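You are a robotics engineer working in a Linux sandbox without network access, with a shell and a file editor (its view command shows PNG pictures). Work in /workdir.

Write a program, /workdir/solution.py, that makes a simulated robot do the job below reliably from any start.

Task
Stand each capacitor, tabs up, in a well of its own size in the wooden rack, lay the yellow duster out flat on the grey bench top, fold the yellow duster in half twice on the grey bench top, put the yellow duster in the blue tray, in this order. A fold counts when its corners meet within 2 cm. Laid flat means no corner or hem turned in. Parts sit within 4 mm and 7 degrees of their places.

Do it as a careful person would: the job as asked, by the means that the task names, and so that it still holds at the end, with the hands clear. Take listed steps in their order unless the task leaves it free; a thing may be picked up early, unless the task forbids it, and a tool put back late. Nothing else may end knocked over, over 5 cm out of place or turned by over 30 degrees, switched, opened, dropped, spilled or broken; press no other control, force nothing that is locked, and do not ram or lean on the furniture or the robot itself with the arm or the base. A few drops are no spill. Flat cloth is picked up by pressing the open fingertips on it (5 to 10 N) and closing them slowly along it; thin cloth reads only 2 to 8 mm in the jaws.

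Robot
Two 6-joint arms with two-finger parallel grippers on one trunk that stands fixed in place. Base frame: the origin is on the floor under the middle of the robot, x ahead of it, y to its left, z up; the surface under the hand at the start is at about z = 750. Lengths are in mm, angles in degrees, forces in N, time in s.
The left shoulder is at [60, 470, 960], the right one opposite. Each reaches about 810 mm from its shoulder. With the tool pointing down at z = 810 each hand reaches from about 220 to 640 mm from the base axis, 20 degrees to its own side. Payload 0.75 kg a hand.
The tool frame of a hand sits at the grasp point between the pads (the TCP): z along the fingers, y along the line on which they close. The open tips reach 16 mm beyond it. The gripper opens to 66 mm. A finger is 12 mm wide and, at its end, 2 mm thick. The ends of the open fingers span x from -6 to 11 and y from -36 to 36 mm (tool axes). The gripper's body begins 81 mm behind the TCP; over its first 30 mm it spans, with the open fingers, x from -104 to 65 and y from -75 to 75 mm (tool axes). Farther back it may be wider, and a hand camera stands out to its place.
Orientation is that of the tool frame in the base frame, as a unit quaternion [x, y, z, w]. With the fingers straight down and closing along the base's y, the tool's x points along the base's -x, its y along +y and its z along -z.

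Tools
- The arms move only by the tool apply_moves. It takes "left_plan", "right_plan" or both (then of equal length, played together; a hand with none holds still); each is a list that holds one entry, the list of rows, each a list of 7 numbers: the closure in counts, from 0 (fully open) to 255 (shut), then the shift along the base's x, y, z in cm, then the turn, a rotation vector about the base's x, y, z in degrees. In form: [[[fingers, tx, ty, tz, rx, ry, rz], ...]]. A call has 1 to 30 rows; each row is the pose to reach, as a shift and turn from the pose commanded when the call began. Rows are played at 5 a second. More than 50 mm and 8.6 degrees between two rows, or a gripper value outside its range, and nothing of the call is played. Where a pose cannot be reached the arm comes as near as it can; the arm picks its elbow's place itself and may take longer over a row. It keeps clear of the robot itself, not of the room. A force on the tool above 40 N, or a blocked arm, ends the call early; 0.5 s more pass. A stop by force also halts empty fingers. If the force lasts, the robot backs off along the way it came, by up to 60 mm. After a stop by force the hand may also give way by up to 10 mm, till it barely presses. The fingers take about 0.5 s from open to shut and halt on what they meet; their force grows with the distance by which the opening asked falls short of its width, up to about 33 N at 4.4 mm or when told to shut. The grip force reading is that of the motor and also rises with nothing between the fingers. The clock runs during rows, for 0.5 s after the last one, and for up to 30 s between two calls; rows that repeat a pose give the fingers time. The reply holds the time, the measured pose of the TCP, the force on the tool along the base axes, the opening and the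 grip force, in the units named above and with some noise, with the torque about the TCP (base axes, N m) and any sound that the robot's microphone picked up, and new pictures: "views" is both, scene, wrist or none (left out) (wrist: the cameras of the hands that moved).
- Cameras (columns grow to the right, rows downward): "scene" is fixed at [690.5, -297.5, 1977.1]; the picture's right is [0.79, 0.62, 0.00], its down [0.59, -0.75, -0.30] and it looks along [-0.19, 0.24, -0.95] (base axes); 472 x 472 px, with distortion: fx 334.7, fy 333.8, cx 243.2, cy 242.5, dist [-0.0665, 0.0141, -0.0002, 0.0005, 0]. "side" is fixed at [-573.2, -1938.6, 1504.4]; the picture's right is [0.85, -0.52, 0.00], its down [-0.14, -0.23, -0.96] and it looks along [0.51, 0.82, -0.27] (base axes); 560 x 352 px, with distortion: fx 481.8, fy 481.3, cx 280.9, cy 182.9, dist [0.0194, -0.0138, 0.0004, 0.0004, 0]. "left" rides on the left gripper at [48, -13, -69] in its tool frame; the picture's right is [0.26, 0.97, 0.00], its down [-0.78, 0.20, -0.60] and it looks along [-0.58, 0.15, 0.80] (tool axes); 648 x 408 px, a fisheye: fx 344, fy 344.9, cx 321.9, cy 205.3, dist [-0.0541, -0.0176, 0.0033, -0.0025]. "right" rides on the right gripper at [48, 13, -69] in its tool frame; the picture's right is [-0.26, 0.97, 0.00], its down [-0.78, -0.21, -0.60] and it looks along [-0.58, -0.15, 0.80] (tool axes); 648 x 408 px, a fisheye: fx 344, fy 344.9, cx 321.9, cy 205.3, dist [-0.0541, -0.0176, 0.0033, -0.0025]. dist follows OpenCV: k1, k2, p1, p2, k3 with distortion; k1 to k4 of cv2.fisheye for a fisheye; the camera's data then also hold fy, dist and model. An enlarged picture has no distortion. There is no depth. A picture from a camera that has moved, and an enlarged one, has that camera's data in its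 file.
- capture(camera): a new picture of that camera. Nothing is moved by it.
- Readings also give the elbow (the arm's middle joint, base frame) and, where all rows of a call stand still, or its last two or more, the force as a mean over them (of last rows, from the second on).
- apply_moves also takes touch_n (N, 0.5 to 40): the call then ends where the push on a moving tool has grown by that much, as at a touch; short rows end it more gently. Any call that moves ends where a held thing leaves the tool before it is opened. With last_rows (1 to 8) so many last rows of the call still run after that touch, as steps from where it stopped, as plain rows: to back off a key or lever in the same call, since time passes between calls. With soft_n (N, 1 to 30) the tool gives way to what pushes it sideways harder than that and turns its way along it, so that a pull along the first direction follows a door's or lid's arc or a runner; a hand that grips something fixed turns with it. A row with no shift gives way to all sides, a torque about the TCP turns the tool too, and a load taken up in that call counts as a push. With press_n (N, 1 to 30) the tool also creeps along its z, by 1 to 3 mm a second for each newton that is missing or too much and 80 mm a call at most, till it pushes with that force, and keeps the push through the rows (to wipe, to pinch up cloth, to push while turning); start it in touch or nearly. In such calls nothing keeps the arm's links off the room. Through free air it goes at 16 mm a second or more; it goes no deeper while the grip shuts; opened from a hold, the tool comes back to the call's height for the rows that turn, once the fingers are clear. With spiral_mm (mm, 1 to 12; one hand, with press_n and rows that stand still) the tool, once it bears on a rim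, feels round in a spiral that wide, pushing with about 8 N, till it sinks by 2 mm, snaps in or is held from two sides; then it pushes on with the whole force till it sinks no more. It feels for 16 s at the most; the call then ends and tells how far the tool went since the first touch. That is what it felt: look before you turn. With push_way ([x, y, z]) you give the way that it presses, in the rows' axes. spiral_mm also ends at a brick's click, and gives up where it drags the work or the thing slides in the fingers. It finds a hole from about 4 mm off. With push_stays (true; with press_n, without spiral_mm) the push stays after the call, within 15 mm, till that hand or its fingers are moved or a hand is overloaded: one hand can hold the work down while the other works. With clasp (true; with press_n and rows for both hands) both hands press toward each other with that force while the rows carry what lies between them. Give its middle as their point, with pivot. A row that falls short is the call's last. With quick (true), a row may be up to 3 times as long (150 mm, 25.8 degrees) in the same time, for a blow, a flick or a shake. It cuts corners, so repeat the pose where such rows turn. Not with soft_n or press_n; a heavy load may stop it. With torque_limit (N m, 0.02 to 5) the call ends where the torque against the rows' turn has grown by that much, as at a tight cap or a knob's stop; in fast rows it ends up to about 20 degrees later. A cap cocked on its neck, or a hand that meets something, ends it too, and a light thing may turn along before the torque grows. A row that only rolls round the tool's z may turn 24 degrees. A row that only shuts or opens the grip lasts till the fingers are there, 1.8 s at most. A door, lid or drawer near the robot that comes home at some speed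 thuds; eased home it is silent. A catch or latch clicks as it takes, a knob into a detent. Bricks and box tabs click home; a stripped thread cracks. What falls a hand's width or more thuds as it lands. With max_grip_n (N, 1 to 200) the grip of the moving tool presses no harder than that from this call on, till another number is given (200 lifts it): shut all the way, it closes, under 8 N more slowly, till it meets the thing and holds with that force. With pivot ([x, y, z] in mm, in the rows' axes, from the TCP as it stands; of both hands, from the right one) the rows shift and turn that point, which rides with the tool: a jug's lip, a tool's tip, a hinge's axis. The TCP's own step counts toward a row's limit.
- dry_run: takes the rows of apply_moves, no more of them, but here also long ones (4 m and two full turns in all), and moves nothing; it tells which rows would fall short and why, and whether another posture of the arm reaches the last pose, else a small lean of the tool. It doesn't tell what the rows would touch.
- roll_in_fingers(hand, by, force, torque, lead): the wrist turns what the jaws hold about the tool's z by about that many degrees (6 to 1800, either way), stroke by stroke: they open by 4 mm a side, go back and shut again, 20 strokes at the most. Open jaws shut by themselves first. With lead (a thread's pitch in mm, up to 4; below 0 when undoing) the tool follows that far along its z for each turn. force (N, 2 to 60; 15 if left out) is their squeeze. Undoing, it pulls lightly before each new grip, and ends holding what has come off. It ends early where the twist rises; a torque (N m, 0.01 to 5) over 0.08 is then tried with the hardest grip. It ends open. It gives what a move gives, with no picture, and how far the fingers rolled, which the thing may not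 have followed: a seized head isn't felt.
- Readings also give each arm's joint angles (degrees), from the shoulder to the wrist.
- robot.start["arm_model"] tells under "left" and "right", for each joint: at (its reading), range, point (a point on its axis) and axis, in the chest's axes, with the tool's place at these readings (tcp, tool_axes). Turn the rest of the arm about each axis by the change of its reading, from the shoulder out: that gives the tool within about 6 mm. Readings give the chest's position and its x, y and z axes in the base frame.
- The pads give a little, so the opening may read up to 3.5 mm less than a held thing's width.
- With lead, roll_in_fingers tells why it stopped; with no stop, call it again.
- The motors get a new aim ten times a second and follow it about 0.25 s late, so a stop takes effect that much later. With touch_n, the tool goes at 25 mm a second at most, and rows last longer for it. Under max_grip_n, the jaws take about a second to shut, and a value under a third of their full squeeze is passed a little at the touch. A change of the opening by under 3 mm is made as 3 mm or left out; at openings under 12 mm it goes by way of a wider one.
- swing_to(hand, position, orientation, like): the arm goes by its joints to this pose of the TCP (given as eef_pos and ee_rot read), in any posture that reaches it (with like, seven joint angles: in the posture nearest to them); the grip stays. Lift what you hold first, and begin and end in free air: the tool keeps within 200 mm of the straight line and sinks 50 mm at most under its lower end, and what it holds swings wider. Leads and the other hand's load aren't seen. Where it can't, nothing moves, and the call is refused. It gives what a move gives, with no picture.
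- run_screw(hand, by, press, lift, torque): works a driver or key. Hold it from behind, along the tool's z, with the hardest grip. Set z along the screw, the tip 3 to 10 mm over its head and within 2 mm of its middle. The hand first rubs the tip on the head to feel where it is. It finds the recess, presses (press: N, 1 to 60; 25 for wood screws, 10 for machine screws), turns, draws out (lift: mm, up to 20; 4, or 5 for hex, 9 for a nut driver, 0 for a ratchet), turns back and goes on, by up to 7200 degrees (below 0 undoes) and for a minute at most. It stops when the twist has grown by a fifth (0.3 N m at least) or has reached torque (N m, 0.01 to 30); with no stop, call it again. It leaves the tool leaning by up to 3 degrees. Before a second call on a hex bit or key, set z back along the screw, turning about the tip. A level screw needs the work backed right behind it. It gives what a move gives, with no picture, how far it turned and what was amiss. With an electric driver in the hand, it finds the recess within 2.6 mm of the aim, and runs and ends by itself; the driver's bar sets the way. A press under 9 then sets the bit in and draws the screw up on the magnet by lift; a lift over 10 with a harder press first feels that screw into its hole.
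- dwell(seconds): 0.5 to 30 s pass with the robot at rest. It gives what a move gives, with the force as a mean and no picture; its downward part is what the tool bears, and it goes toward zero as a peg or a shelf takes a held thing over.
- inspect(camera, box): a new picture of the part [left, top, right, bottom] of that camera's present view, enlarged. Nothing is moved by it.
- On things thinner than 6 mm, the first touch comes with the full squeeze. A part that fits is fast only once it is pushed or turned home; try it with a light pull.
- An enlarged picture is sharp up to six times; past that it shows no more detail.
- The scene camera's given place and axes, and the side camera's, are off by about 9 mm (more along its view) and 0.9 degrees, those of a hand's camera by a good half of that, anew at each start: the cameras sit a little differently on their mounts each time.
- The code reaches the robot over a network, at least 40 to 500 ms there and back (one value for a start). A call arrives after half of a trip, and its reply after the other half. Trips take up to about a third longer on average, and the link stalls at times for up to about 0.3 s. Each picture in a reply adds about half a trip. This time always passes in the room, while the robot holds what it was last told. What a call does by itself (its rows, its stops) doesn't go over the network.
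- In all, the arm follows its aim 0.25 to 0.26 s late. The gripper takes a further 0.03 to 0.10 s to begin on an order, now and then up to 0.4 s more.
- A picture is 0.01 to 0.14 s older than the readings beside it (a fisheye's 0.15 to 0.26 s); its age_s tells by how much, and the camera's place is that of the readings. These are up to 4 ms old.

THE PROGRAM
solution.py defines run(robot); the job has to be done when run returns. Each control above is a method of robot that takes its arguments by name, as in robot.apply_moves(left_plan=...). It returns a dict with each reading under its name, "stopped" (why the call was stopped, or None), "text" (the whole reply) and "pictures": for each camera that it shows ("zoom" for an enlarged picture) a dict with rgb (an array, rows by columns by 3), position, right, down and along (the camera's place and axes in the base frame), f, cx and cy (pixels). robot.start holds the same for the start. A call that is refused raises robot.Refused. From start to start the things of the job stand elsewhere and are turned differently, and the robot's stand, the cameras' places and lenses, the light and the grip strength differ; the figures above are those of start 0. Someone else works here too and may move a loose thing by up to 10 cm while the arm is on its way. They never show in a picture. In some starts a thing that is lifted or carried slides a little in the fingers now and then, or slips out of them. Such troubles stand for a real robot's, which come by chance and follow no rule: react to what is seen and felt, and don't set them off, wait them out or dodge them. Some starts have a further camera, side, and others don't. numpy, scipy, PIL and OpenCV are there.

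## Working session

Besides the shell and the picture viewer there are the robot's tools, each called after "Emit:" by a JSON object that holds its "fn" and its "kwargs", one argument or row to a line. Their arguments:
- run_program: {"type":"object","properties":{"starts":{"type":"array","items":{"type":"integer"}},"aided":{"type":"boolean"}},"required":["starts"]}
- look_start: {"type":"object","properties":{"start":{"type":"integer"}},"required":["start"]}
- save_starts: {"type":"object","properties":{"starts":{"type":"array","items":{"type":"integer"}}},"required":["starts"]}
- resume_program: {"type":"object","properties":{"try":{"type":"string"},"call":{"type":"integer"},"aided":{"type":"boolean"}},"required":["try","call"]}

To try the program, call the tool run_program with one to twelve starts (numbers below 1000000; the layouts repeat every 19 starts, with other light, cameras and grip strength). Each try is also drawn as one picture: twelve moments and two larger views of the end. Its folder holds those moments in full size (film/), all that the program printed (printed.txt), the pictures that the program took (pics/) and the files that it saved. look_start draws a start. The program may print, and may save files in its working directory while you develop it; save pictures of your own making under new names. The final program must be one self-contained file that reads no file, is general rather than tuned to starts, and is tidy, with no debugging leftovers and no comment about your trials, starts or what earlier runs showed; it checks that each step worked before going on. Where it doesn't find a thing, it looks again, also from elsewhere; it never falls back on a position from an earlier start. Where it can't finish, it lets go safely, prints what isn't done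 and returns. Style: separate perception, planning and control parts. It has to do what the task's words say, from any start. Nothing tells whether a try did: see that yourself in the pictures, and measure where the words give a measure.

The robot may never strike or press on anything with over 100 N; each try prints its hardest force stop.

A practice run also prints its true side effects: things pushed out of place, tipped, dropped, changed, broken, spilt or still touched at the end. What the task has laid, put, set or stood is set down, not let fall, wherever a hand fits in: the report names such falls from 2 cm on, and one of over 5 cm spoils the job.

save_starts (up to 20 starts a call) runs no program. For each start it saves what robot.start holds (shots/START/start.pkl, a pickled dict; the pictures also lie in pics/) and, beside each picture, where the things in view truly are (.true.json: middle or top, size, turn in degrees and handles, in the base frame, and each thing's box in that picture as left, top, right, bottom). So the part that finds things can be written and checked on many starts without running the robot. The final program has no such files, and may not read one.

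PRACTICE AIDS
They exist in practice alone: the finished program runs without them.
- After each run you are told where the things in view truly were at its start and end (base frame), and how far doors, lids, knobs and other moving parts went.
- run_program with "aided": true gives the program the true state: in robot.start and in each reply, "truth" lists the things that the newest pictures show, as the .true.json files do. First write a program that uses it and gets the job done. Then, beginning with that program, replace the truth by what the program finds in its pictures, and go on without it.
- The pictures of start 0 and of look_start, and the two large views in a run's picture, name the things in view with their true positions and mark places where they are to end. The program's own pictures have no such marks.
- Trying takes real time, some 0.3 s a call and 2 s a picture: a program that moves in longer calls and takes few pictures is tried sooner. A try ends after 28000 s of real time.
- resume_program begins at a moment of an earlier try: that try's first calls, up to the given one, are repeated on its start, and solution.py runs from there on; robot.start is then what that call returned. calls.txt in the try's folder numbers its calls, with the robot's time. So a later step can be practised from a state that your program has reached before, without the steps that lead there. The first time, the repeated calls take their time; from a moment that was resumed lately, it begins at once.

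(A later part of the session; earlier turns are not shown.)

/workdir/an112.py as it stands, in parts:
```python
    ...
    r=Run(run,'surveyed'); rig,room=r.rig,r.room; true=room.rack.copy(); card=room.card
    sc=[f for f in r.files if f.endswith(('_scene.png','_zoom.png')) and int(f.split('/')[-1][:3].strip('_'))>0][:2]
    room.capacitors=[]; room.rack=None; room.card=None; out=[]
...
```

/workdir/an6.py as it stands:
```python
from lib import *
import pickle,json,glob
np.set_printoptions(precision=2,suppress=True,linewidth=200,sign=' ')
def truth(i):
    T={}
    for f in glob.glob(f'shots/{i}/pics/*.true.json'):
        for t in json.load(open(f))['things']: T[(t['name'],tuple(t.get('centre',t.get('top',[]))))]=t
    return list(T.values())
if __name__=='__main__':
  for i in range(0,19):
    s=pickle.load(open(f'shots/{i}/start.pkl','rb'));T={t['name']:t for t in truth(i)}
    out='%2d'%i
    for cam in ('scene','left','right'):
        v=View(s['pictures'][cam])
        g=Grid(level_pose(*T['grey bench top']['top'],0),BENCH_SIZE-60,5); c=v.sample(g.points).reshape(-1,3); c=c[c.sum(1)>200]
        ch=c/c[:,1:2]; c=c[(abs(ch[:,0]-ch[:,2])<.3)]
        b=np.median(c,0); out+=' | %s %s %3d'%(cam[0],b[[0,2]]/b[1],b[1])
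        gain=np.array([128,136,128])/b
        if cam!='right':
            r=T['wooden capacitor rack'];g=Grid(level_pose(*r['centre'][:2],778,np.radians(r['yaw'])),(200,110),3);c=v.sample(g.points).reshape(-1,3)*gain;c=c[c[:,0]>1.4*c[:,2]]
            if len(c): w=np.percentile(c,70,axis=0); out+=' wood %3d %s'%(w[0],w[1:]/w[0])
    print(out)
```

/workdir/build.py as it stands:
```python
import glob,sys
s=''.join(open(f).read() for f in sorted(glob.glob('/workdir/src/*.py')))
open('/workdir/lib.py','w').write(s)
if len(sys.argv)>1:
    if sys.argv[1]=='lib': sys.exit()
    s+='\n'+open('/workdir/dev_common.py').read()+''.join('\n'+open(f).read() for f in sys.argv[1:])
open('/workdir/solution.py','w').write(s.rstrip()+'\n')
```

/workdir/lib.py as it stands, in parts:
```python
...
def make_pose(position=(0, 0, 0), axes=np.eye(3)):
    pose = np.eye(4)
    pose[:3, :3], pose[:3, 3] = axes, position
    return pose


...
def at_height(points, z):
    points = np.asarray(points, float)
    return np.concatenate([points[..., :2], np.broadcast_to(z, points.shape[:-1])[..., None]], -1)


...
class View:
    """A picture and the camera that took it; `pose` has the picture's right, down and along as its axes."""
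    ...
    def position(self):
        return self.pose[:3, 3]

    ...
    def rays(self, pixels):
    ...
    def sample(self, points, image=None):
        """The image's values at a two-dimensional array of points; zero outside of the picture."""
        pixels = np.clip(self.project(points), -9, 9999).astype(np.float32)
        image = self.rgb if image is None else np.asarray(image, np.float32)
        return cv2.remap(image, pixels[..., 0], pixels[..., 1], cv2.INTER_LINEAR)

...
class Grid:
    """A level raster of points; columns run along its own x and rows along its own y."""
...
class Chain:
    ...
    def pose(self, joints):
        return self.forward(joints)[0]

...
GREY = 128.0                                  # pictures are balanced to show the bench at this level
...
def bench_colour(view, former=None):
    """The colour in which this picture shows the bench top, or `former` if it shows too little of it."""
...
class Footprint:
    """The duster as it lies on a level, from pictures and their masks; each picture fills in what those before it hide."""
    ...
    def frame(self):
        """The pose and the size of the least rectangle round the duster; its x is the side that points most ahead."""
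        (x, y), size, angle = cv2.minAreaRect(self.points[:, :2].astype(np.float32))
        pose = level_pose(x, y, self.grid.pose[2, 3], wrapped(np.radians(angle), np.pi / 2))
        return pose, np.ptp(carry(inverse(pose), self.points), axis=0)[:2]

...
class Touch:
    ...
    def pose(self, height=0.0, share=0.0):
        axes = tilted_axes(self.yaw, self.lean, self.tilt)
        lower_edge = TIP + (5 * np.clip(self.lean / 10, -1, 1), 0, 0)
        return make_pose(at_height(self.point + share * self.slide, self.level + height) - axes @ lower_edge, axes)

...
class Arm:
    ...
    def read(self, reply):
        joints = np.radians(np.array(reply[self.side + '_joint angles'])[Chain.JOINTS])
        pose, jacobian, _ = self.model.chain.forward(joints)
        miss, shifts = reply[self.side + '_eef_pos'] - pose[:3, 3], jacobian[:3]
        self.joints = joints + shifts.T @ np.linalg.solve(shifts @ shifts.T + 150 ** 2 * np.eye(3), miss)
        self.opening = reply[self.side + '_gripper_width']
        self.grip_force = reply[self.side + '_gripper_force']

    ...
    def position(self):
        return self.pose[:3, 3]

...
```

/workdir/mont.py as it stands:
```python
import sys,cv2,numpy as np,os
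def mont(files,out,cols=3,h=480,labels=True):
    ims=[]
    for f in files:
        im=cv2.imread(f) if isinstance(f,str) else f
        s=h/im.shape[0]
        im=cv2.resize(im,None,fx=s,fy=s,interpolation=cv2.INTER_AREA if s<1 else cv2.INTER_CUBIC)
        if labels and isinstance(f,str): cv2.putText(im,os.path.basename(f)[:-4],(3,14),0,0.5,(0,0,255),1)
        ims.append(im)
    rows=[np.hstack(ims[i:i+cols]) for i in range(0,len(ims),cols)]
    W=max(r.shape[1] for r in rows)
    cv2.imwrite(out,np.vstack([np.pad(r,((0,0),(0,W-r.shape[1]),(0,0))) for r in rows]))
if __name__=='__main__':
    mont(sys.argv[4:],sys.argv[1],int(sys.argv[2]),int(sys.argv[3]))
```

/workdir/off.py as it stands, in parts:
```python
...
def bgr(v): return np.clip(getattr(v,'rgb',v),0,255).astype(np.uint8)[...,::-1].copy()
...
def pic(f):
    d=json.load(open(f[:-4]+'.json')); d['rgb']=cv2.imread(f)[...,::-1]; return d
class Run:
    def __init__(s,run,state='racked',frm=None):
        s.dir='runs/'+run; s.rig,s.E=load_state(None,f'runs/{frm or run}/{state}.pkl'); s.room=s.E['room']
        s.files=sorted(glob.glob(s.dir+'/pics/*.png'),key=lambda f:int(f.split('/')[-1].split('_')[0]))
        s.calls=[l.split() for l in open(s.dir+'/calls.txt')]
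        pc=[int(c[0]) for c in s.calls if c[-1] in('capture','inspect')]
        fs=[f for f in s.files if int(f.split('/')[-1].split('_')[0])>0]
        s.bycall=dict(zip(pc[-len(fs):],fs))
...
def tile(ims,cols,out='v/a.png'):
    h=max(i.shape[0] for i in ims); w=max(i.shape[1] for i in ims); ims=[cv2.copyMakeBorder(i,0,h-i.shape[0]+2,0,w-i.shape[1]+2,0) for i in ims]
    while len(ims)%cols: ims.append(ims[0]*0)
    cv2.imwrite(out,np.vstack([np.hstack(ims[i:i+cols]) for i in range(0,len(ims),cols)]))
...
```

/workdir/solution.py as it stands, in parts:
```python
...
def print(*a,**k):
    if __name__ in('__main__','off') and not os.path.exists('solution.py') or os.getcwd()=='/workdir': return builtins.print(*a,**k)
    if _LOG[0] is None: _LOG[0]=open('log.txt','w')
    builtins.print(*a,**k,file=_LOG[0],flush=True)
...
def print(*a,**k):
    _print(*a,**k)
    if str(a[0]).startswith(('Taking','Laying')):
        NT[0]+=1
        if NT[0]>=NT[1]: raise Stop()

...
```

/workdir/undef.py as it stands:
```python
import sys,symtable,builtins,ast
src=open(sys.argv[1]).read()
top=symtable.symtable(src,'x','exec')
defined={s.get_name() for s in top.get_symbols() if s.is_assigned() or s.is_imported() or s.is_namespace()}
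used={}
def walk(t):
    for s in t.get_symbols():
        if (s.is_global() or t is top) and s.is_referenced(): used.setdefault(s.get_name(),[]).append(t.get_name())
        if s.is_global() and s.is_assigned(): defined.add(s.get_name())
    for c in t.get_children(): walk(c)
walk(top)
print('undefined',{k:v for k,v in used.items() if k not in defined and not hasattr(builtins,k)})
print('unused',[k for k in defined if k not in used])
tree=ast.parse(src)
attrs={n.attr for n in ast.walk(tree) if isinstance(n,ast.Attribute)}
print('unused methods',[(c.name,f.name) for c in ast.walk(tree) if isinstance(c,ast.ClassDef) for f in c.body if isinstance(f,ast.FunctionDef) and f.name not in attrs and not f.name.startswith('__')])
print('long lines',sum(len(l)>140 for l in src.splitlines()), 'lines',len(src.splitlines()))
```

```bash
cd /workdir; python3 build.py; python3 undef.py solution.py; wc -l solution.py; python3 -c "
import solution; print(solution.PATIENCE, solution.run)"; grep -n -i -E "truth|open\(|pickle|imwrite|SPY|start [0-9]|trial|earlier run" solution.py; timeout 500 python3 an41.py f | tail -25; cp -r src src_batchD; cp solution.py solution_D.py
```

```text
undefined {}
unused ['run']
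unused methods []
long lines 0 lines 3265
3265 solution.py
3600.0 <function run at 0x7f5ae01e28e0>
Traceback (most recent call last):
  File "/workdir/an41.py", line 105, in <module>
    try: print(s,*folds(rooms[s]))
                  ~~~~~^^^^^^^^^^
  File "/workdir/an41.py", line 94, in folds
    tag('tray'); rig.room=room.with_open_tray(); draw_into_tray(rig,room)
                                                 ~~~~~~~~~~~~~~^^^^^^^^^^
  File "/workdir/lib.py", line 3203, in draw_into_tray
    if not lies_quartered(footprint):
           ~~~~~~~~~~~~~~^^^^^^^^^^^
  File "/workdir/lib.py", line 1200, in lies_quartered
    and sum(corner.likeness > 0.5 for corner in footprint.corners()) >= 2)
                                                ~~~~~~~~~~~~~~~~~^^
  File "/workdir/lib.py", line 1049, in corners
    for line in self.outlines:
                ^^^^^^^^^^^^^
AttributeError: 'Footprint' object has no attribute 'outlines'
```

```bash
cd /workdir; grep -n "lies_halved\|lies_flat" an41.py | head; sed -i 's/lib.lies_halved *=/lib.lies_quartered=lib.lies_halved=/' an41.py; timeout 500 python3 an41.py f 2>&1 | tail -12 | cut -c1-200
```

```text
84:    lib.lies_flat=lib.lies_halved=lambda fp:True; rig.look=lambda a:None; lib.edge_near=lambda v,p,w:p-3*w
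1 [('l', array([ 462.,  163.]), -90, -21), ('r', array([ 462., -103.]), 90, 12), (5, 'f1', 'left', array([ 463.,  163.,  771.])), ('l', array([ 463.,   34.]), 1, 9), ('r', array([ 296.,   30.]), 1, 22
10 [('l', array([ 462.,  163.]), -90, 12), ('r', array([ 462., -103.]), 90, 12), (15, 'f1', 'right', array([462., -98., 756.])), ('l', array([ 463.,   34.]), 1, 9), ('r', array([ 296.,   30.]), 1, 22)
14 [('l', array([ 462.,  158.]), -90, 12), ('r', array([ 462., -108.]), 90, 12), (11, 'f1', 'right', array([ 462., -103.,  756.])), ('l', array([ 463.,   29.]), 1, 9), ('r', array([ 296.,   25.]), 1, 
```

Emit:
{"fn": "run_program", "kwargs": {
  "starts": [107,108,109,110,111,112,113,114,115,116,117,118]
}}

```text
start 107: the program ran to its end; ended at 702 s after 373 calls; force stops 0; side effects: none; picture: runs/124_start107/film.png
truly, at the start (base frame, mm): wooden capacitor rack middle [529.0, 356.0, 764.0], turned -83.0 degrees; blue capacitor middle [412.0, 289.0, 782.0], turned -74.0 degrees; blue capacitor middle [514.0, 599.0, 782.0], turned -84.0 degrees; white capacitor middle [423.0, 190.0, 785.0], turned -120.0 degrees; white capacitor middle [311.0, 485.0, 785.0], turned -92.0 degrees; silver capacitor middle [454.0, 554.0, 789.0], turned -80.0 degrees; silver capacitor middle [379.0, 416.0, 789.0], turned -67.0 degrees; black capacitor middle [515.0, 536.0, 793.0], turned -84.0 degrees; black capacitor middle [325.0, 222.0, 793.0], turned -107.0 degrees; yellow duster middle [431.0, 66.0, 768.0], its own corners [[517.0, 90.0, 751.0], [569.0, 37.0, 763.0], [298.0, 75.0, 752.0], [399.0, 164.0, 751.0]], 26% lying open; grey bench top top [600.0, 115.0, 750.0], turned 90.0 degrees; duster tray top [450.0, -250.0, 754.0], turned -90.0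 degrees; blue tray middle [450.0, -250.0, 765.0], turned -90.0 degrees
truly, at the end (base frame, mm): wooden capacitor rack middle [529.0, 357.0, 764.0], turned -83.0 degrees; blue capacitor middle [554.0, 449.0, 790.0], turned -65.0 degrees; blue capacitor middle [496.0, 442.0, 790.0], turned 7.0 degrees; white capacitor middle [560.0, 396.0, 793.0], turned -101.0 degrees; white capacitor middle [503.0, 389.0, 793.0], turned -93.0 degrees; silver capacitor middle [509.0, 330.0, 797.0], turned -88.0 degrees; silver capacitor middle [568.0, 338.0, 797.0], turned -78.0 degrees; black capacitor middle [574.0, 276.0, 801.0], turned -94.0 degrees; black capacitor middle [517.0, 269.0, 801.0], turned -96.0 degrees; yellow duster middle [436.0, -254.0, 758.0], its own corners [[339.0, -189.0, 758.0], [337.0, -188.0, 756.0], [333.0, -197.0, 755.0], [337.0, -196.0, 768.0]], 26% lying open; grey bench top top [600.0, 115.0, 750.0], turned 90.0 degrees; duster tray top [450.0, -250.0, 754.0], turned -90.0 degrees; blue tray middle [450.0, -250.0, 765.0], turned -90.0 degrees; wire brush middle [380.0, -750.0, 770.0], turned 160.0 degrees; steel motor plate middle [120.0, -750.0, 753.0], turned 90.0 degrees
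The job is done.

start 108: the program ran to its end; ended at 1727 s after 944 calls; force stops 0; side effects: none; picture: runs/124_start108/film.png
truly, at the start (base frame, mm): wooden capacitor rack middle [621.0, 366.0, 764.0], turned -72.0 degrees; blue capacitor middle [426.0, 353.0, 782.0], turned -123.0 degrees; blue capacitor middle [353.0, 551.0, 782.0], turned -109.0 degrees; white capacitor middle [351.0, 221.0, 785.0], turned -55.0 degrees; white capacitor middle [348.0, 462.0, 785.0], turned -62.0 degrees; silver capacitor middle [417.0, 456.0, 789.0], turned -81.0 degrees; silver capacitor middle [478.0, 445.0, 789.0], turned -80.0 degrees; black capacitor middle [475.0, 505.0, 793.0], turned -93.0 degrees; black capacitor middle [310.0, 282.0, 793.0], turned -96.0 degrees; yellow duster middle [431.0, 66.0, 768.0], its own corners [[517.0, 90.0, 751.0], [569.0, 37.0, 763.0], [298.0, 75.0, 752.0], [399.0, 164.0, 751.0]], 26% lying open; grey bench top top [600.0, 115.0, 750.0], turned 90.0 degrees; duster tray top [450.0, -250.0, 754.0], turned -90.0 degrees; blue tray middle [450.0, -250.0, 765.0], turned -90.0 degrees
truly, at the end (base frame, mm): wooden capacitor rack middle [621.0, 366.0, 764.0], turned -72.0 degrees; blue capacitor middle [629.0, 461.0, 790.0], turned -113.0 degrees; blue capacitor middle [574.0, 443.0, 790.0], turned -109.0 degrees; white capacitor middle [590.0, 392.0, 793.0], turned -25.0 degrees; white capacitor middle [645.0, 410.0, 793.0], turned -52.0 degrees; silver capacitor middle [607.0, 337.0, 797.0], turned -89.0 degrees; silver capacitor middle [663.0, 355.0, 797.0], turned -86.0 degrees; black capacitor middle [681.0, 296.0, 801.0], turned -72.0 degrees; black capacitor middle [626.0, 277.0, 801.0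], turned -96.0 degrees; yellow duster middle [437.0, -248.0, 758.0], its own corners [[333.0, -194.0, 762.0], [340.0, -190.0, 755.0], [339.0, -181.0, 756.0], [343.0, -179.0, 761.0]], 27% lying open; grey bench top top [600.0, 115.0, 750.0], turned 90.0 degrees; duster tray top [450.0, -250.0, 754.0], turned -90.0 degrees; blue tray middle [450.0, -250.0, 765.0], turned -90.0 degrees; wire brush middle [380.0, -750.0, 770.0], turned 160.0 degrees; steel motor plate middle [120.0, -750.0, 753.0], turned 90.0 degrees
Looking again: the fingers missed the black capacitor.
Taking the duster up anew: the fingers miss it.
Laying the duster out anew: its outline is not as it should be.
Laying the duster out anew: its outline is not as it should be.
The job is done.

start 109: the program ran to its end; ended at 733 s after 431 calls; force stops 0; side effects: none; picture: runs/124_start109/film.png
truly, at the start (base frame, mm): wooden capacitor rack middle [555.0, 318.0, 764.0], turned -60.0 degrees; blue capacitor middle [284.0, 340.0, 782.0], turned -83.0 degrees; blue capacitor middle [305.0, 489.0, 782.0], turned -124.0 degrees; white capacitor middle [367.0, 262.0, 785.0], turned -70.0 degrees; white capacitor middle [396.0, 375.0, 785.0], turned -67.0 degrees; silver capacitor middle [344.0, 559.0, 789.0], turned -71.0 degrees; silver capacitor middle [401.0, 452.0, 789.0], turned -89.0 degrees; black capacitor middle [488.0, 552.0, 793.0], turned -105.0 degrees; black capacitor middle [304.0, 200.0, 793.0], turned -127.0 degrees; yellow duster middle [431.0, 66.0, 768.0], its own corners [[517.0, 90.0, 751.0], [569.0, 37.0, 763.0], [298.0, 75.0, 752.0], [399.0, 164.0, 751.0]], 26% lying open; grey bench top top [600.0, 115.0, 750.0], turned 90.0 degrees; duster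 tray top [450.0, -250.0, 754.0], turned -90.0 degrees; blue tray middle [450.0, -250.0, 765.0], turned -90.0 degrees
truly, at the end (base frame, mm): wooden capacitor rack middle [556.0, 318.0, 764.0], turned -61.0 degrees; blue capacitor middle [544.0, 413.0, 790.0], turned -83.0 degrees; blue capacitor middle [494.0, 383.0, 790.0], turned -147.0 degrees; white capacitor middle [519.0, 337.0, 793.0], turned -59.0 degrees; white capacitor middle [571.0, 365.0, 793.0], turned -62.0 degrees; silver capacitor middle [549.0, 286.0, 797.0], turned -94.0 degrees; silver capacitor middle [600.0, 314.0, 797.0], turned -99.0 degrees; black capacitor middle [630.0, 261.0, 801.0], turned -122.0 degrees; black capacitor middle [580.0, 232.0, 801.0], turned -117.0 degrees; yellow duster middle [435.0, -230.0, 757.0], its own corners [[339.0, -168.0, 755.0], [335.0, -175.0, 760.0], [341.0, -161.0, 758.0], [336.0, -160.0, 757.0]], 27% lying open; grey bench top top [600.0, 115.0, 750.0], turned 90.0 degrees; duster tray top [450.0, -250.0, 754.0], turned -90.0 degrees; blue tray middle [450.0, -250.0, 765.0], turned -90.0 degrees; wire brush middle [380.0, -750.0, 770.0], turned 160.0 degrees; steel motor plate middle [120.0, -750.0, 753.0], turned 90.0 degrees
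The job is done.

start 110: the program ran to its end; ended at 3734 s after 1905 calls; force stops 0; side effects: none; picture: runs/124_start110/film.png
truly, at the start (base frame, mm): wooden capacitor rack middle [529.0, 408.0, 764.0], turned -92.0 degrees; blue capacitor middle [318.0, 341.0, 782.0], turned -113.0 degrees; blue capacitor middle [539.0, 603.0, 782.0], turned -85.0 degrees; white capacitor middle [414.0, 258.0, 785.0], turned -59.0 degrees; white capacitor middle [310.0, 454.0, 785.0], turned -103.0 degrees; silver capacitor middle [391.0, 600.0, 789.0], turned -82.0 degrees; silver capacitor middle [387.0, 397.0, 789.0], turned -82.0 degrees; black capacitor middle [381.0, 466.0, 793.0], turned -100.0 degrees; black capacitor middle [354.0, 288.0, 793.0], turned -90.0 degrees; yellow duster middle [431.0, 66.0, 768.0], its own corners [[517.0, 90.0, 751.0], [569.0, 37.0, 763.0], [298.0, 75.0, 752.0], [399.0, 164.0, 751.0]], 26% lying open; grey bench top top [600.0, 115.0, 750.0], turned 90.0 degrees; duster tray top [450.0, -250.0, 754.0], turned -90.0 degrees; leaflet middle [731.0, 383.0, 883.0], turned -86.0 degrees; blue tray middle [450.0, -250.0, 765.0], turned -90.0 degrees
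truly, at the end (base frame, mm): wooden capacitor rack middle [529.0, 408.0, 764.0], turned -92.0 degrees; blue capacitor middle [510.0, 497.0, 790.0], turned -103.0 degrees; blue capacitor middle [570.0, 494.0, 790.0], turned -84.0 degrees; white capacitor middle [567.0, 441.0, 793.0], turned -39.0 degrees; white capacitor middle [509.0, 442.0, 793.0], turned -104.0 degrees; silver capacitor middle [507.0, 385.0, 797.0], turned 8.0 degrees; silver capacitor middle [565.0, 382.0, 797.0], turned -73.0 degrees; black capacitor middle [562.0, 321.0, 801.0], turned -110.0 degrees; black capacitor middle [505.0, 323.0, 801.0], turned -80.0 degrees; yellow duster middle [441.0, -252.0, 758.0], its own corners [[346.0, -183.0, 763.0], [347.0, -184.0, 755.0], [340.0, -190.0, 755.0], [346.0, -192.0, 775.0]], 26% lying open; grey bench top top [600.0, 115.0, 750.0], turned 90.0 degrees; duster tray top [450.0, -250.0, 754.0], turned -90.0 degrees; blue tray middle [450.0, -250.0, 765.0], turned -90.0 degrees; wire brush middle [380.0, -750.0, 770.0], turned 160.0 degrees; steel motor plate middle [120.0, -750.0, 753.0], turned 90.0 degrees
Taking the duster up anew: the duster does not open out.
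Taking the duster up anew: the duster does not open out.
Taking the duster up anew: the duster does not open out.
Taking the duster up anew: the duster does not open out.
Taking the duster up anew: the duster does not open out.
Taking the duster up anew: the duster does not open out.
Taking the duster up anew: the duster does not open out.
Taking the duster up anew: the duster does not open out.
Taking the duster up anew: the duster does not open out.
Taking the duster up anew: the fingers miss it.
Taking the duster up anew: the fingers miss it.
Taking the duster up anew: the fingers miss it.
Taking the duster up anew: the duster does not open out.
Taking the duster up anew: the duster does not open out.
Taking the duster up anew: stopped in row 4 (left hand): the held thing left the tool; the commanded pose is now the measured one.
The job is done.

start 111: the program ran to its end; ended at 3722 s after 1737 calls; force stops 0; side effects: none; picture: runs/124_start111/film.png
truly, at the start (base frame, mm): wooden capacitor rack middle [515.0, 363.0, 764.0], turned -81.0 degrees; blue capacitor middle [275.0, 370.0, 782.0], turned -64.0 degrees; blue capacitor middle [292.0, 529.0, 782.0], turned -69.0 degrees; white capacitor middle [370.0, 330.0, 785.0], turned -91.0 degrees; white capacitor middle [283.0, 451.0, 785.0], turned -115.0 degrees; silver capacitor middle [406.0, 594.0, 789.0], turned -74.0 degrees; silver capacitor middle [395.0, 415.0, 789.0], turned -105.0 degrees; black capacitor middle [366.0, 488.0, 793.0], turned -109.0 degrees; black capacitor middle [300.0, 235.0, 793.0], turned -125.0 degrees; yellow duster middle [381.0, 66.0, 768.0], its own corners [[467.0, 90.0, 751.0], [519.0, 37.0, 763.0], [248.0, 75.0, 752.0], [349.0,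 164.0, 751.0]], 26% lying open; grey bench top top [550.0, 115.0, 750.0], turned 90.0 degrees; duster tray top [400.0, -250.0, 754.0], turned -90.0 degrees; blue tray middle [400.0, -250.0, 765.0], turned -90.0 degrees
truly, at the end (base frame, mm): wooden capacitor rack middle [515.0, 363.0, 764.0], turned -81.0 degrees; blue capacitor middle [537.0, 455.0, 790.0], turned -53.0 degrees; blue capacitor middle [478.0, 447.0, 790.0], turned -77.0 degrees; white capacitor middle [546.0, 402.0, 793.0], turned -80.0 degrees; white capacitor middle [488.0, 392.0, 793.0], turned -115.0 degrees; silver capacitor middle [496.0, 335.0, 797.0], turned 17.0 degrees; silver capacitor middle [554.0, 344.0, 797.0], turned -115.0 degrees; black capacitor middle [564.0, 284.0, 801.0], turned -118.0 degrees; black capacitor middle [507.0, 274.0, 801.0], turned -115.0 degrees; yellow duster middle [470.0, 36.0, 753.0], its own corners [[297.0, 153.0, 765.0], [272.0, -96.0, 752.0], [667.0, -97.0, 751.0], [659.0, 139.0, 758.0]], 85% lying open; grey bench top top [550.0, 115.0, 750.0], turned 90.0 degrees; duster tray top [400.0, -250.0, 754.0], turned -90.0 degrees; blue tray middle [400.0, -250.0, 765.0], turned -90.0 degrees; wire brush middle [330.0, -750.0, 770.0], turned 160.0 degrees
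Taking the duster up anew: the duster does not open out.
Laying the duster out anew: its outline is not as it should be.
Laying the duster out anew: its outline is not as it should be.
Laying the duster out anew: its outline is not as it should be.
Laying the duster out anew: its outline is not as it should be.
Taking the duster up anew: the duster is not in the fingers.
Taking the duster up anew: the right arm does not reach [ 344. -109.  961.].
Taking the duster up anew: the duster is not in the fingers.
Stopping: the duster does not lie flat. Not done: laying out, folding and stowing the duster.

start 112: the program ran to its end; ended at 962 s after 513 calls; force stops 0; side effects: none; picture: runs/124_start112/film.png
truly, at the start (base frame, mm): wooden capacitor rack middle [556.0, 330.0, 764.0], turned -70.0 degrees; blue capacitor middle [293.0, 407.0, 782.0], turned -58.0 degrees; blue capacitor middle [470.0, 566.0, 782.0], turned -95.0 degrees; white capacitor middle [385.0, 200.0, 785.0], turned -102.0 degrees; white capacitor middle [395.0, 424.0, 785.0], turned -127.0 degrees; silver capacitor middle [303.0, 542.0, 789.0], turned -97.0 degrees; silver capacitor middle [414.0, 344.0, 789.0], turned -85.0 degrees; black capacitor middle [414.0, 518.0, 793.0], turned -60.0 degrees; black capacitor middle [321.0, 260.0, 793.0], turned -62.0 degrees; yellow duster middle [381.0, 66.0, 768.0], its own corners [[467.0, 90.0, 751.0], [519.0, 37.0, 763.0], [248.0, 75.0, 752.0], [349.0, 164.0, 751.0]], 26% lying open; grey bench top top [550.0, 115.0, 750.0], turned 90.0 degrees; duster tray top [400.0, -250.0, 754.0], turned -90.0 degrees; blue tray middle [400.0, -250.0, 765.0], turned -90.0 degrees
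truly, at the end (base frame, mm): wooden capacitor rack middle [554.0, 330.0, 764.0], turned -70.0 degrees; blue capacitor middle [504.0, 405.0, 790.0], turned -38.0 degrees; blue capacitor middle [559.0, 425.0, 790.0], turned -55.0 degrees; white capacitor middle [522.0, 354.0, 793.0], turned -92.0 degrees; white capacitor middle [577.0, 374.0, 793.0], turned -117.0 degrees; silver capacitor middle [543.0, 300.0, 797.0], turned -127.0 degrees; silver capacitor middle [597.0, 320.0, 797.0], turned -84.0 degrees; black capacitor middle [617.0, 262.0, 801.0], turned -80.0 degrees; black capacitor middle [564.0, 242.0, 801.0], turned -52.0 degrees; yellow duster middle [394.0, -250.0, 758.0], its own corners [[301.0, -178.0, 760.0], [299.0, -178.0, 759.0], [296.0, -185.0, 755.0], [303.0, -181.0, 763.0]], 27% lying open; grey bench top top [550.0, 115.0, 750.0], turned 90.0 degrees; duster tray top [400.0, -250.0, 754.0], turned -90.0 degrees; blue tray middle [400.0, -250.0, 765.0], turned -90.0 degrees; wire brush middle [330.0, -750.0, 770.0], turned 160.0 degrees
Taking the duster up anew: the duster does not open out.
Taking the duster up anew: the fingers miss it.
The job is done.

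start 113: the program ran to its end; ended at 1098 s after 557 calls; force stops 0; side effects: none; picture: runs/124_start113/film.png
truly, at the start (base frame, mm): wooden capacitor rack middle [554.0, 444.0, 764.0], turned -103.0 degrees; blue capacitor middle [348.0, 418.0, 782.0], turned -113.0 degrees; blue capacitor middle [390.0, 550.0, 782.0], turned -106.0 degrees; white capacitor middle [302.0, 195.0, 785.0], turned -75.0 degrees; white capacitor middle [336.0, 368.0, 785.0], turned -90.0 degrees; silver capacitor middle [291.0, 552.0, 789.0], turned -115.0 degrees; silver capacitor middle [405.0, 375.0, 789.0], turned -97.0 degrees; black capacitor middle [401.0, 474.0, 793.0], turned -106.0 degrees; black capacitor middle [377.0, 214.0, 793.0], turned -74.0 degrees; yellow duster middle [381.0, 66.0, 768.0], its own corners [[467.0, 90.0, 751.0], [519.0, 37.0, 763.0], [248.0, 75.0, 752.0], [349.0, 164.0, 751.0]], 26% lying open; grey bench top top [550.0, 115.0, 750.0], turned 90.0 degrees; duster tray top [400.0, -250.0, 754.0], turned -90.0 degrees; blue tray middle [400.0, -250.0, 765.0], turned -90.0 degrees; leaflet middle [784.0, 385.0, 883.0], turned -90.0 degrees
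truly, at the end (base frame, mm): wooden capacitor rack middle [554.0, 444.0, 764.0], turned -102.0 degrees; blue capacitor middle [552.0, 534.0, 790.0], turned -150.0 degrees; blue capacitor middle [608.0, 522.0, 790.0], turned -116.0 degrees; white capacitor middle [540.0, 481.0, 793.0], turned -55.0 degrees; white capacitor middle [597.0, 470.0, 793.0], turned -75.0 degrees; silver capacitor middle [527.0, 425.0, 797.0], turned -126.0 degrees; silver capacitor middle [585.0, 413.0, 797.0], turned -97.0 degrees; black capacitor middle [571.0, 352.0, 801.0], turned 165.0 degrees; black capacitor middle [515.0, 365.0, 801.0], turned -64.0 degrees; yellow duster middle [396.0, -251.0, 758.0], its own corners [[301.0, -182.0, 757.0], [301.0, -181.0, 755.0], [297.0, -188.0, 755.0], [303.0, -183.0, 759.0]], 27% lying open; grey bench top top [550.0, 115.0, 750.0], turned 90.0 degrees; duster tray top [400.0, -250.0, 754.0], turned -90.0 degrees; blue tray middle [400.0, -250.0, 765.0], turned -90.0 degrees; wire brush middle [330.0, -750.0, 770.0], turned 160.0 degrees
Looking again: the black capacitor does not go into its well.
Looking again: the black capacitor has slipped out.
The job is done.

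start 114: the program ran to its end; ended at 1206 s after 591 calls; force stops 0; side effects: none; picture: runs/124_start114/film.png
truly, at the start (base frame, mm): wooden capacitor rack middle [533.0, 343.0, 764.0], turned -85.0 degrees; blue capacitor middle [297.0, 382.0, 782.0], turned -116.0 degrees; blue capacitor middle [471.0, 536.0, 782.0], turned -70.0 degrees; white capacitor middle [423.0, 314.0, 785.0], turned -107.0 degrees; white capacitor middle [318.0, 495.0, 785.0], turned -59.0 degrees; silver capacitor middle [326.0, 596.0, 789.0], turned -101.0 degrees; silver capacitor middle [404.0, 402.0, 789.0], turned -102.0 degrees; black capacitor middle [403.0, 473.0, 793.0], turned -70.0 degrees; black capacitor middle [328.0, 293.0, 793.0], turned -62.0 degrees; yellow duster middle [431.0, 66.0, 768.0], its own corners [[517.0, 90.0, 751.0], [569.0, 37.0, 763.0], [298.0, 75.0, 752.0], [399.0, 164.0, 751.0]], 26% lying open; grey bench top top [600.0, 115.0, 750.0], turned 90.0 degrees; duster tray top [450.0, -250.0, 754.0], turned -90.0 degrees; blue tray middle [450.0, -250.0, 765.0], turned -90.0 degrees
truly, at the end (base frame, mm): wooden capacitor rack middle [533.0, 343.0, 764.0], turned -86.0 degrees; blue capacitor middle [505.0, 429.0, 790.0], turned -106.0 degrees; blue capacitor middle [563.0, 433.0, 790.0], turned -70.0 degrees; white capacitor middle [567.0, 380.0, 793.0], turned -97.0 degrees; white capacitor middle [509.0, 375.0, 793.0], turned -69.0 degrees; silver capacitor middle [513.0, 317.0, 797.0], turned -17.0 degrees; silver capacitor middle [572.0, 322.0, 797.0], turned -102.0 degrees; black capacitor middle [576.0, 259.0, 801.0], turned -80.0 degrees; black capacitor middle [519.0, 256.0, 801.0], turned -53.0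 degrees; yellow duster middle [447.0, -247.0, 758.0], its own corners [[350.0, -182.0, 755.0], [354.0, -176.0, 759.0], [354.0, -174.0, 757.0], [356.0, -176.0, 756.0]], 26% lying open; grey bench top top [600.0, 115.0, 750.0], turned 90.0 degrees; duster tray top [450.0, -250.0, 754.0], turned -90.0 degrees; blue tray middle [450.0, -250.0, 765.0], turned -90.0 degrees; wire brush middle [380.0, -750.0, 770.0], turned 160.0 degrees; steel motor plate middle [120.0, -750.0, 753.0], turned 90.0 degrees
Looking again: the silver capacitor does not go into its well.
The job is done.

start 115: the program ran to its end; ended at 3202 s after 1406 calls; force stops 0; side effects: none; picture: runs/124_start115/film.png
truly, at the start (base frame, mm): wooden capacitor rack middle [519.0, 316.0, 764.0], turned -86.0 degrees; blue capacitor middle [372.0, 293.0, 782.0], turned -69.0 degrees; blue capacitor middle [309.0, 418.0, 782.0], turned -52.0 degrees; white capacitor middle [394.0, 191.0, 785.0], turned -83.0 degrees; white capacitor middle [328.0, 498.0, 785.0], turned -104.0 degrees; silver capacitor middle [347.0, 572.0, 789.0], turned -108.0 degrees; silver capacitor middle [380.0, 386.0, 789.0], turned -75.0 degrees; black capacitor middle [495.0, 546.0, 793.0], turned -108.0 degrees; black capacitor middle [304.0, 315.0, 793.0], turned -78.0 degrees; yellow duster middle [431.0, 66.0, 768.0], its own corners [[517.0, 90.0, 751.0], [569.0, 37.0, 763.0], [298.0, 75.0, 752.0], [399.0, 164.0, 751.0]], 26% lying open; grey bench top top [600.0, 115.0, 750.0], turned 90.0 degrees; duster tray top [450.0, -250.0, 754.0], turned -90.0 degrees; blue tray middle [450.0, -250.0, 765.0], turned -90.0 degrees
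truly, at the end (base frame, mm): wooden capacitor rack middle [518.0, 317.0, 764.0], turned -86.0 degrees; blue capacitor middle [548.0, 407.0, 790.0], turned -59.0 degrees; blue capacitor middle [490.0, 403.0, 790.0], turned -42.0 degrees; white capacitor middle [552.0, 353.0, 793.0], turned -63.0 degrees; white capacitor middle [494.0, 349.0, 793.0], turned -115.0 degrees; silver capacitor middle [498.0, 291.0, 797.0], turned -58.0 degrees; silver capacitor middle [557.0, 295.0, 797.0], turned -76.0 degrees; black capacitor middle [502.0, 229.0, 801.0], turned -118.0 degrees; black capacitor middle [561.0, 233.0, 801.0], turned -68.0 degrees; yellow duster middle [446.0, -250.0, 758.0], its own corners [[350.0, -183.0, 755.0], [356.0, -184.0, 763.0], [356.0, -175.0, 762.0], [354.0, -178.0, 755.0]], 26% lying open; grey bench top top [600.0, 115.0, 750.0], turned 90.0 degrees; duster tray top [450.0, -250.0, 754.0], turned -90.0 degrees; blue tray middle [450.0, -250.0, 765.0], turned -90.0 degrees; wire brush middle [380.0, -750.0, 770.0], turned 160.0 degrees; steel motor plate middle [120.0, -750.0, 753.0], turned 90.0 degrees
Laying the duster out anew: its outline is not as it should be.
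Laying the duster out anew: its outline is not as it should be.
Laying the duster out anew: its outline is not as it should be.
Taking the duster up anew: the hands do not get to their places on the duster.
Laying the duster out anew: its outline is not as it should be.
The job is done.

start 116: the program ran to its end; ended at 3013 s after 1337 calls; force stops 0; side effects: none; picture: runs/124_start116/film.png
truly, at the start (base frame, mm): wooden capacitor rack middle [529.0, 415.0, 764.0], turned -71.0 degrees; blue capacitor middle [303.0, 346.0, 782.0], turned -97.0 degrees; blue capacitor middle [398.0, 595.0, 782.0], turned -109.0 degrees; white capacitor middle [394.0, 196.0, 785.0], turned -81.0 degrees; white capacitor middle [272.0, 499.0, 785.0], turned -80.0 degrees; silver capacitor middle [282.0, 592.0, 789.0], turned -65.0 degrees; silver capacitor middle [291.0, 295.0, 789.0], turned -98.0 degrees; black capacitor middle [383.0, 474.0, 793.0], turned -109.0 degrees; black capacitor middle [378.0, 267.0, 793.0], turned -96.0 degrees; yellow duster middle [381.0, 66.0, 768.0], its own corners [[467.0, 90.0, 751.0], [519.0, 37.0, 763.0], [248.0, 75.0, 752.0], [349.0, 164.0, 751.0]], 26% lying open; grey bench top top [550.0, 115.0, 750.0], turned 90.0 degrees; duster tray top [400.0, -250.0, 754.0], turned -90.0 degrees; blue tray middle [400.0, -250.0, 765.0], turned -90.0 degrees
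truly, at the end (base frame, mm): wooden capacitor rack middle [529.0, 415.0, 764.0], turned -71.0 degrees; blue capacitor middle [534.0, 510.0, 790.0], turned -147.0 degrees; blue capacitor middle [479.0, 491.0, 790.0], turned -9.0 degrees; white capacitor middle [553.0, 459.0, 793.0], turned -61.0 degrees; white capacitor middle [498.0, 440.0, 793.0], turned -79.0 degrees; silver capacitor middle [516.0, 386.0, 797.0], turned 25.0 degrees; silver capacitor middle [571.0, 405.0, 797.0], turned -107.0 degrees; black capacitor middle [592.0, 346.0, 801.0], turned -119.0 degrees; black capacitor middle [536.0, 327.0, 801.0], turned -86.0 degrees; yellow duster middle [389.0, -255.0, 758.0], its own corners [[282.0, -202.0, 759.0], [289.0, -199.0, 755.0], [287.0, -194.0, 758.0], [290.0, -192.0, 760.0]], 27% lying open; grey bench top top [550.0, 115.0, 750.0], turned 90.0 degrees; duster tray top [400.0, -250.0, 754.0], turned -90.0 degrees; blue tray middle [400.0, -250.0, 765.0], turned -90.0 degrees; wire brush middle [330.0, -750.0, 770.0], turned 160.0 degrees
Looking again: the silver capacitor is not where it was.
Taking the duster up anew: the fingers miss it.
Taking the duster up anew: the duster does not open out.
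Laying the duster out anew: its outline is not as it should be.
Laying the duster out anew: its outline is not as it should be.
Taking the duster up anew: the duster is not in the fingers.
Laying the duster out anew: its outline is not as it should be.
The job is done.

start 117: the program ran to its end; ended at 778 s after 426 calls; force stops 0; side effects: none; picture: runs/124_start117/film.png
truly, at the start (base frame, mm): wooden capacitor rack middle [545.0, 391.0, 764.0], turned -105.0 degrees; blue capacitor middle [333.0, 370.0, 782.0], turned -112.0 degrees; blue capacitor middle [497.0, 558.0, 782.0], turned -97.0 degrees; white capacitor middle [447.0, 213.0, 785.0], turned -65.0 degrees; white capacitor middle [314.0, 448.0, 785.0], turned -87.0 degrees; silver capacitor middle [320.0, 590.0, 789.0], turned -72.0 degrees; silver capacitor middle [398.0, 386.0, 789.0], turned -68.0 degrees; black capacitor middle [389.0, 472.0, 793.0], turned -88.0 degrees; black capacitor middle [294.0, 286.0, 793.0], turned -71.0 degrees; yellow duster middle [431.0, 66.0, 768.0], its own corners [[517.0, 90.0, 751.0], [569.0, 37.0, 763.0], [298.0, 75.0, 752.0], [399.0, 164.0, 751.0]], 26% lying open; grey bench top top [600.0, 115.0, 750.0], turned 90.0 degrees; duster tray top [450.0, -250.0, 754.0], turned -90.0 degrees; blue tray middle [450.0, -250.0, 765.0], turned -90.0 degrees
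truly, at the end (base frame, mm): wooden capacitor rack middle [545.0, 391.0, 764.0], turned -106.0 degrees; blue capacitor middle [548.0, 482.0, 790.0], turned -102.0 degrees; blue capacitor middle [604.0, 467.0, 790.0], turned -107.0 degrees; white capacitor middle [590.0, 415.0, 793.0], turned -55.0 degrees; white capacitor middle [533.0, 430.0, 793.0], turned -77.0 degrees; silver capacitor middle [518.0, 374.0, 797.0], turned -19.0 degrees; silver capacitor middle [574.0, 359.0, 797.0], turned -68.0 degrees; black capacitor middle [558.0, 299.0, 801.0], turned -98.0 degrees; black capacitor middle [502.0, 314.0, 801.0], turned -58.0 degrees; yellow duster middle [440.0, -239.0, 757.0], its own corners [[347.0, -169.0, 758.0], [341.0, -170.0, 757.0], [342.0, -178.0, 755.0], [342.0, -180.0, 759.0]], 26% lying open; grey bench top top [600.0, 115.0, 750.0], turned 90.0 degrees; duster tray top [450.0, -250.0, 754.0], turned -90.0 degrees; blue tray middle [450.0, -250.0, 765.0], turned -90.0 degrees; wire brush middle [380.0, -750.0, 770.0], turned 160.0 degrees; steel motor plate middle [120.0, -750.0, 753.0], turned 90.0 degrees
The job is done.

start 118: the program ran to its end; ended at 1170 s after 638 calls; force stops 0; side effects: none; picture: runs/124_start118/film.png
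truly, at the start (base frame, mm): wooden capacitor rack middle [592.0, 443.0, 764.0], turned -109.0 degrees; blue capacitor middle [464.0, 357.0, 782.0], turned -85.0 degrees; blue capacitor middle [425.0, 556.0, 782.0], turned -105.0 degrees; white capacitor middle [538.0, 246.0, 785.0], turned -58.0 degrees; white capacitor middle [292.0, 479.0, 785.0], turned -106.0 degrees; silver capacitor middle [343.0, 559.0, 789.0], turned -96.0 degrees; silver capacitor middle [393.0, 395.0, 789.0], turned -127.0 degrees; black capacitor middle [407.0, 467.0, 793.0], turned -75.0 degrees; black capacitor middle [298.0, 262.0, 793.0], turned -104.0 degrees; yellow duster middle [431.0, 66.0, 768.0], its own corners [[517.0, 90.0, 751.0], [569.0, 37.0, 763.0], [298.0, 75.0, 752.0], [399.0, 164.0, 751.0]], 26% lying open; grey bench top top [600.0, 115.0, 750.0], turned 90.0 degrees; duster tray top [450.0, -250.0, 754.0], turned -90.0 degrees; blue tray middle [450.0, -250.0, 765.0], turned -90.0 degrees
truly, at the end (base frame, mm): wooden capacitor rack middle [593.0, 443.0, 764.0], turned -109.0 degrees; blue capacitor middle [656.0, 515.0, 790.0], turned -74.0 degrees; blue capacitor middle [600.0, 533.0, 790.0], turned -105.0 degrees; white capacitor middle [638.0, 463.0, 793.0], turned -48.0 degrees; white capacitor middle [584.0, 482.0, 793.0], turned -116.0 degrees; silver capacitor middle [565.0, 427.0, 797.0], turned -56.0 degrees; silver capacitor middle [619.0, 409.0, 797.0], turned -137.0 degrees; black capacitor middle [599.0, 349.0, 801.0], turned -85.0 degrees; black capacitor middle [544.0, 369.0, 801.0], turned -94.0 degrees; yellow duster middle [443.0, -247.0, 758.0], its own corners [[348.0, -176.0, 759.0], [347.0, -179.0, 755.0], [343.0, -189.0, 755.0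], [347.0, -184.0, 760.0]], 27% lying open; grey bench top top [600.0, 115.0, 750.0], turned 90.0 degrees; duster tray top [450.0, -250.0, 754.0], turned -90.0 degrees; blue tray middle [450.0, -250.0, 765.0], turned -90.0 degrees; wire brush middle [380.0, -750.0, 770.0], turned 160.0 degrees; steel motor plate middle [120.0, -750.0, 753.0], turned 90.0 degrees
Taking the duster up anew: the duster is not in the fingers.
The job is done.
```

```bash
cd /workdir; cat > an113.py <<'E'
from off import *
rows={}
for s in range(107,119):
    d=f'runs/124_start{s}'
    fs=sorted(glob.glob(d+'/pics/*.png'),key=lambda f:int(f.split('/')[-1].split('_')[0]))
    sc0=View(pic([f for f in fs if f.endswith('_scene.png')][0])); col=bench_colour(sc0)
    zs=[f for f in fs if f.endswith('_zoom.png')][-8:]
    got={}
    for f in zs:
        v=View(pic(f)); v.rgb*=GREY/bench_colour(v,col)
        c=v.position+v.pose[:3,2]*((752-v.position[2])/v.pose[2,2])
        fp=Footprint([(v,np.zeros(v.rgb.shape[:2],bool))],Grid(make_pose(at_height(c,753.)),(520,520),1.0))
        if not fp.cloth.any(): continue
        p,sz=fp.frame(); k='flat' if sz[0]>350 else 'half' if sz[1]>283 else 'ridge' if sz[1]>200 else 'tray' if p[1,3]<-150 else 'quart'
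        g=Grid(make_pose(at_height(p[:3,3],753.)),(430,330) if k=='flat' else (250,330) if k in('half','ridge') else (240,190),1.0 if k=='flat' else 0.75 if k=='half' else 0.56)
        im=np.ascontiguousarray(bgr(v.sample(g.points)).transpose(1,0,2)[::-1,::-1]); cv2.putText(im,f'{s} {k} {sz[0]:.0f}x{sz[1]:.0f}',(4,16),0,.55,(255,255,255),2)
        got[k]=im
    rows[s]=got; print(s,list(got),len(fs),flush=True)
for k in ('flat','half','quart','tray'):
    tile([rows[s][k] for s in rows if k in rows[s]],6 if k!='half' else 4,f'v/z_{k}.png')
E
timeout 100 python3 an113.py
```

```text
107 ['half', 'flat', 'ridge', 'quart', 'tray'] 127
108 ['half', 'ridge', 'quart'] 281
109 ['half', 'flat', 'ridge', 'quart', 'tray'] 144
110 ['half', 'flat', 'ridge', 'quart', 'tray'] 535
111 ['half', 'flat'] 479
112 ['flat', 'half', 'ridge', 'quart', 'tray'] 166
113 ['half', 'flat', 'ridge', 'quart'] 207
114 ['half', 'flat', 'ridge', 'quart', 'tray'] 193
115 ['half', 'ridge', 'quart'] 411
116 ['half', 'flat', 'ridge', 'quart', 'tray'] 399
117 ['half', 'ridge', 'quart', 'tray'] 137
118 ['half', 'flat', 'ridge', 'quart'] 193
```

```bash
cd /workdir; python3 - <<'E'
s=open('an113.py').read()
s=s.replace("c=v.position+v.pose[:3,2]*((752-v.position[2])/v.pose[2,2])","ray=v.rays(np.array([[v.rgb.shape[1]/2,v.rgb.shape[0]/2]]))[0]; c=v.position+ray*((752-v.position[2])/ray[2])")
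open('an113.py','w').write(s)
E
timeout 100 python3 an113.py
```

```text
107 ['half', 'flat', 'ridge', 'quart', 'tray'] 127
108 ['half', 'ridge', 'quart', 'tray'] 281
109 ['half', 'flat', 'ridge', 'quart', 'tray'] 144
110 ['half', 'flat', 'ridge', 'quart', 'tray'] 535
111 ['half', 'flat'] 479
112 ['flat', 'half', 'ridge', 'quart', 'tray'] 166
113 ['half', 'flat', 'ridge', 'quart', 'tray'] 207
114 ['half', 'flat', 'ridge', 'quart', 'tray'] 193
115 ['half', 'ridge', 'quart', 'tray'] 411
116 ['half', 'flat', 'ridge', 'quart', 'tray'] 399
117 ['flat', 'half', 'ridge', 'quart', 'tray'] 137
118 ['half', 'flat', 'ridge', 'quart', 'tray'] 193
```

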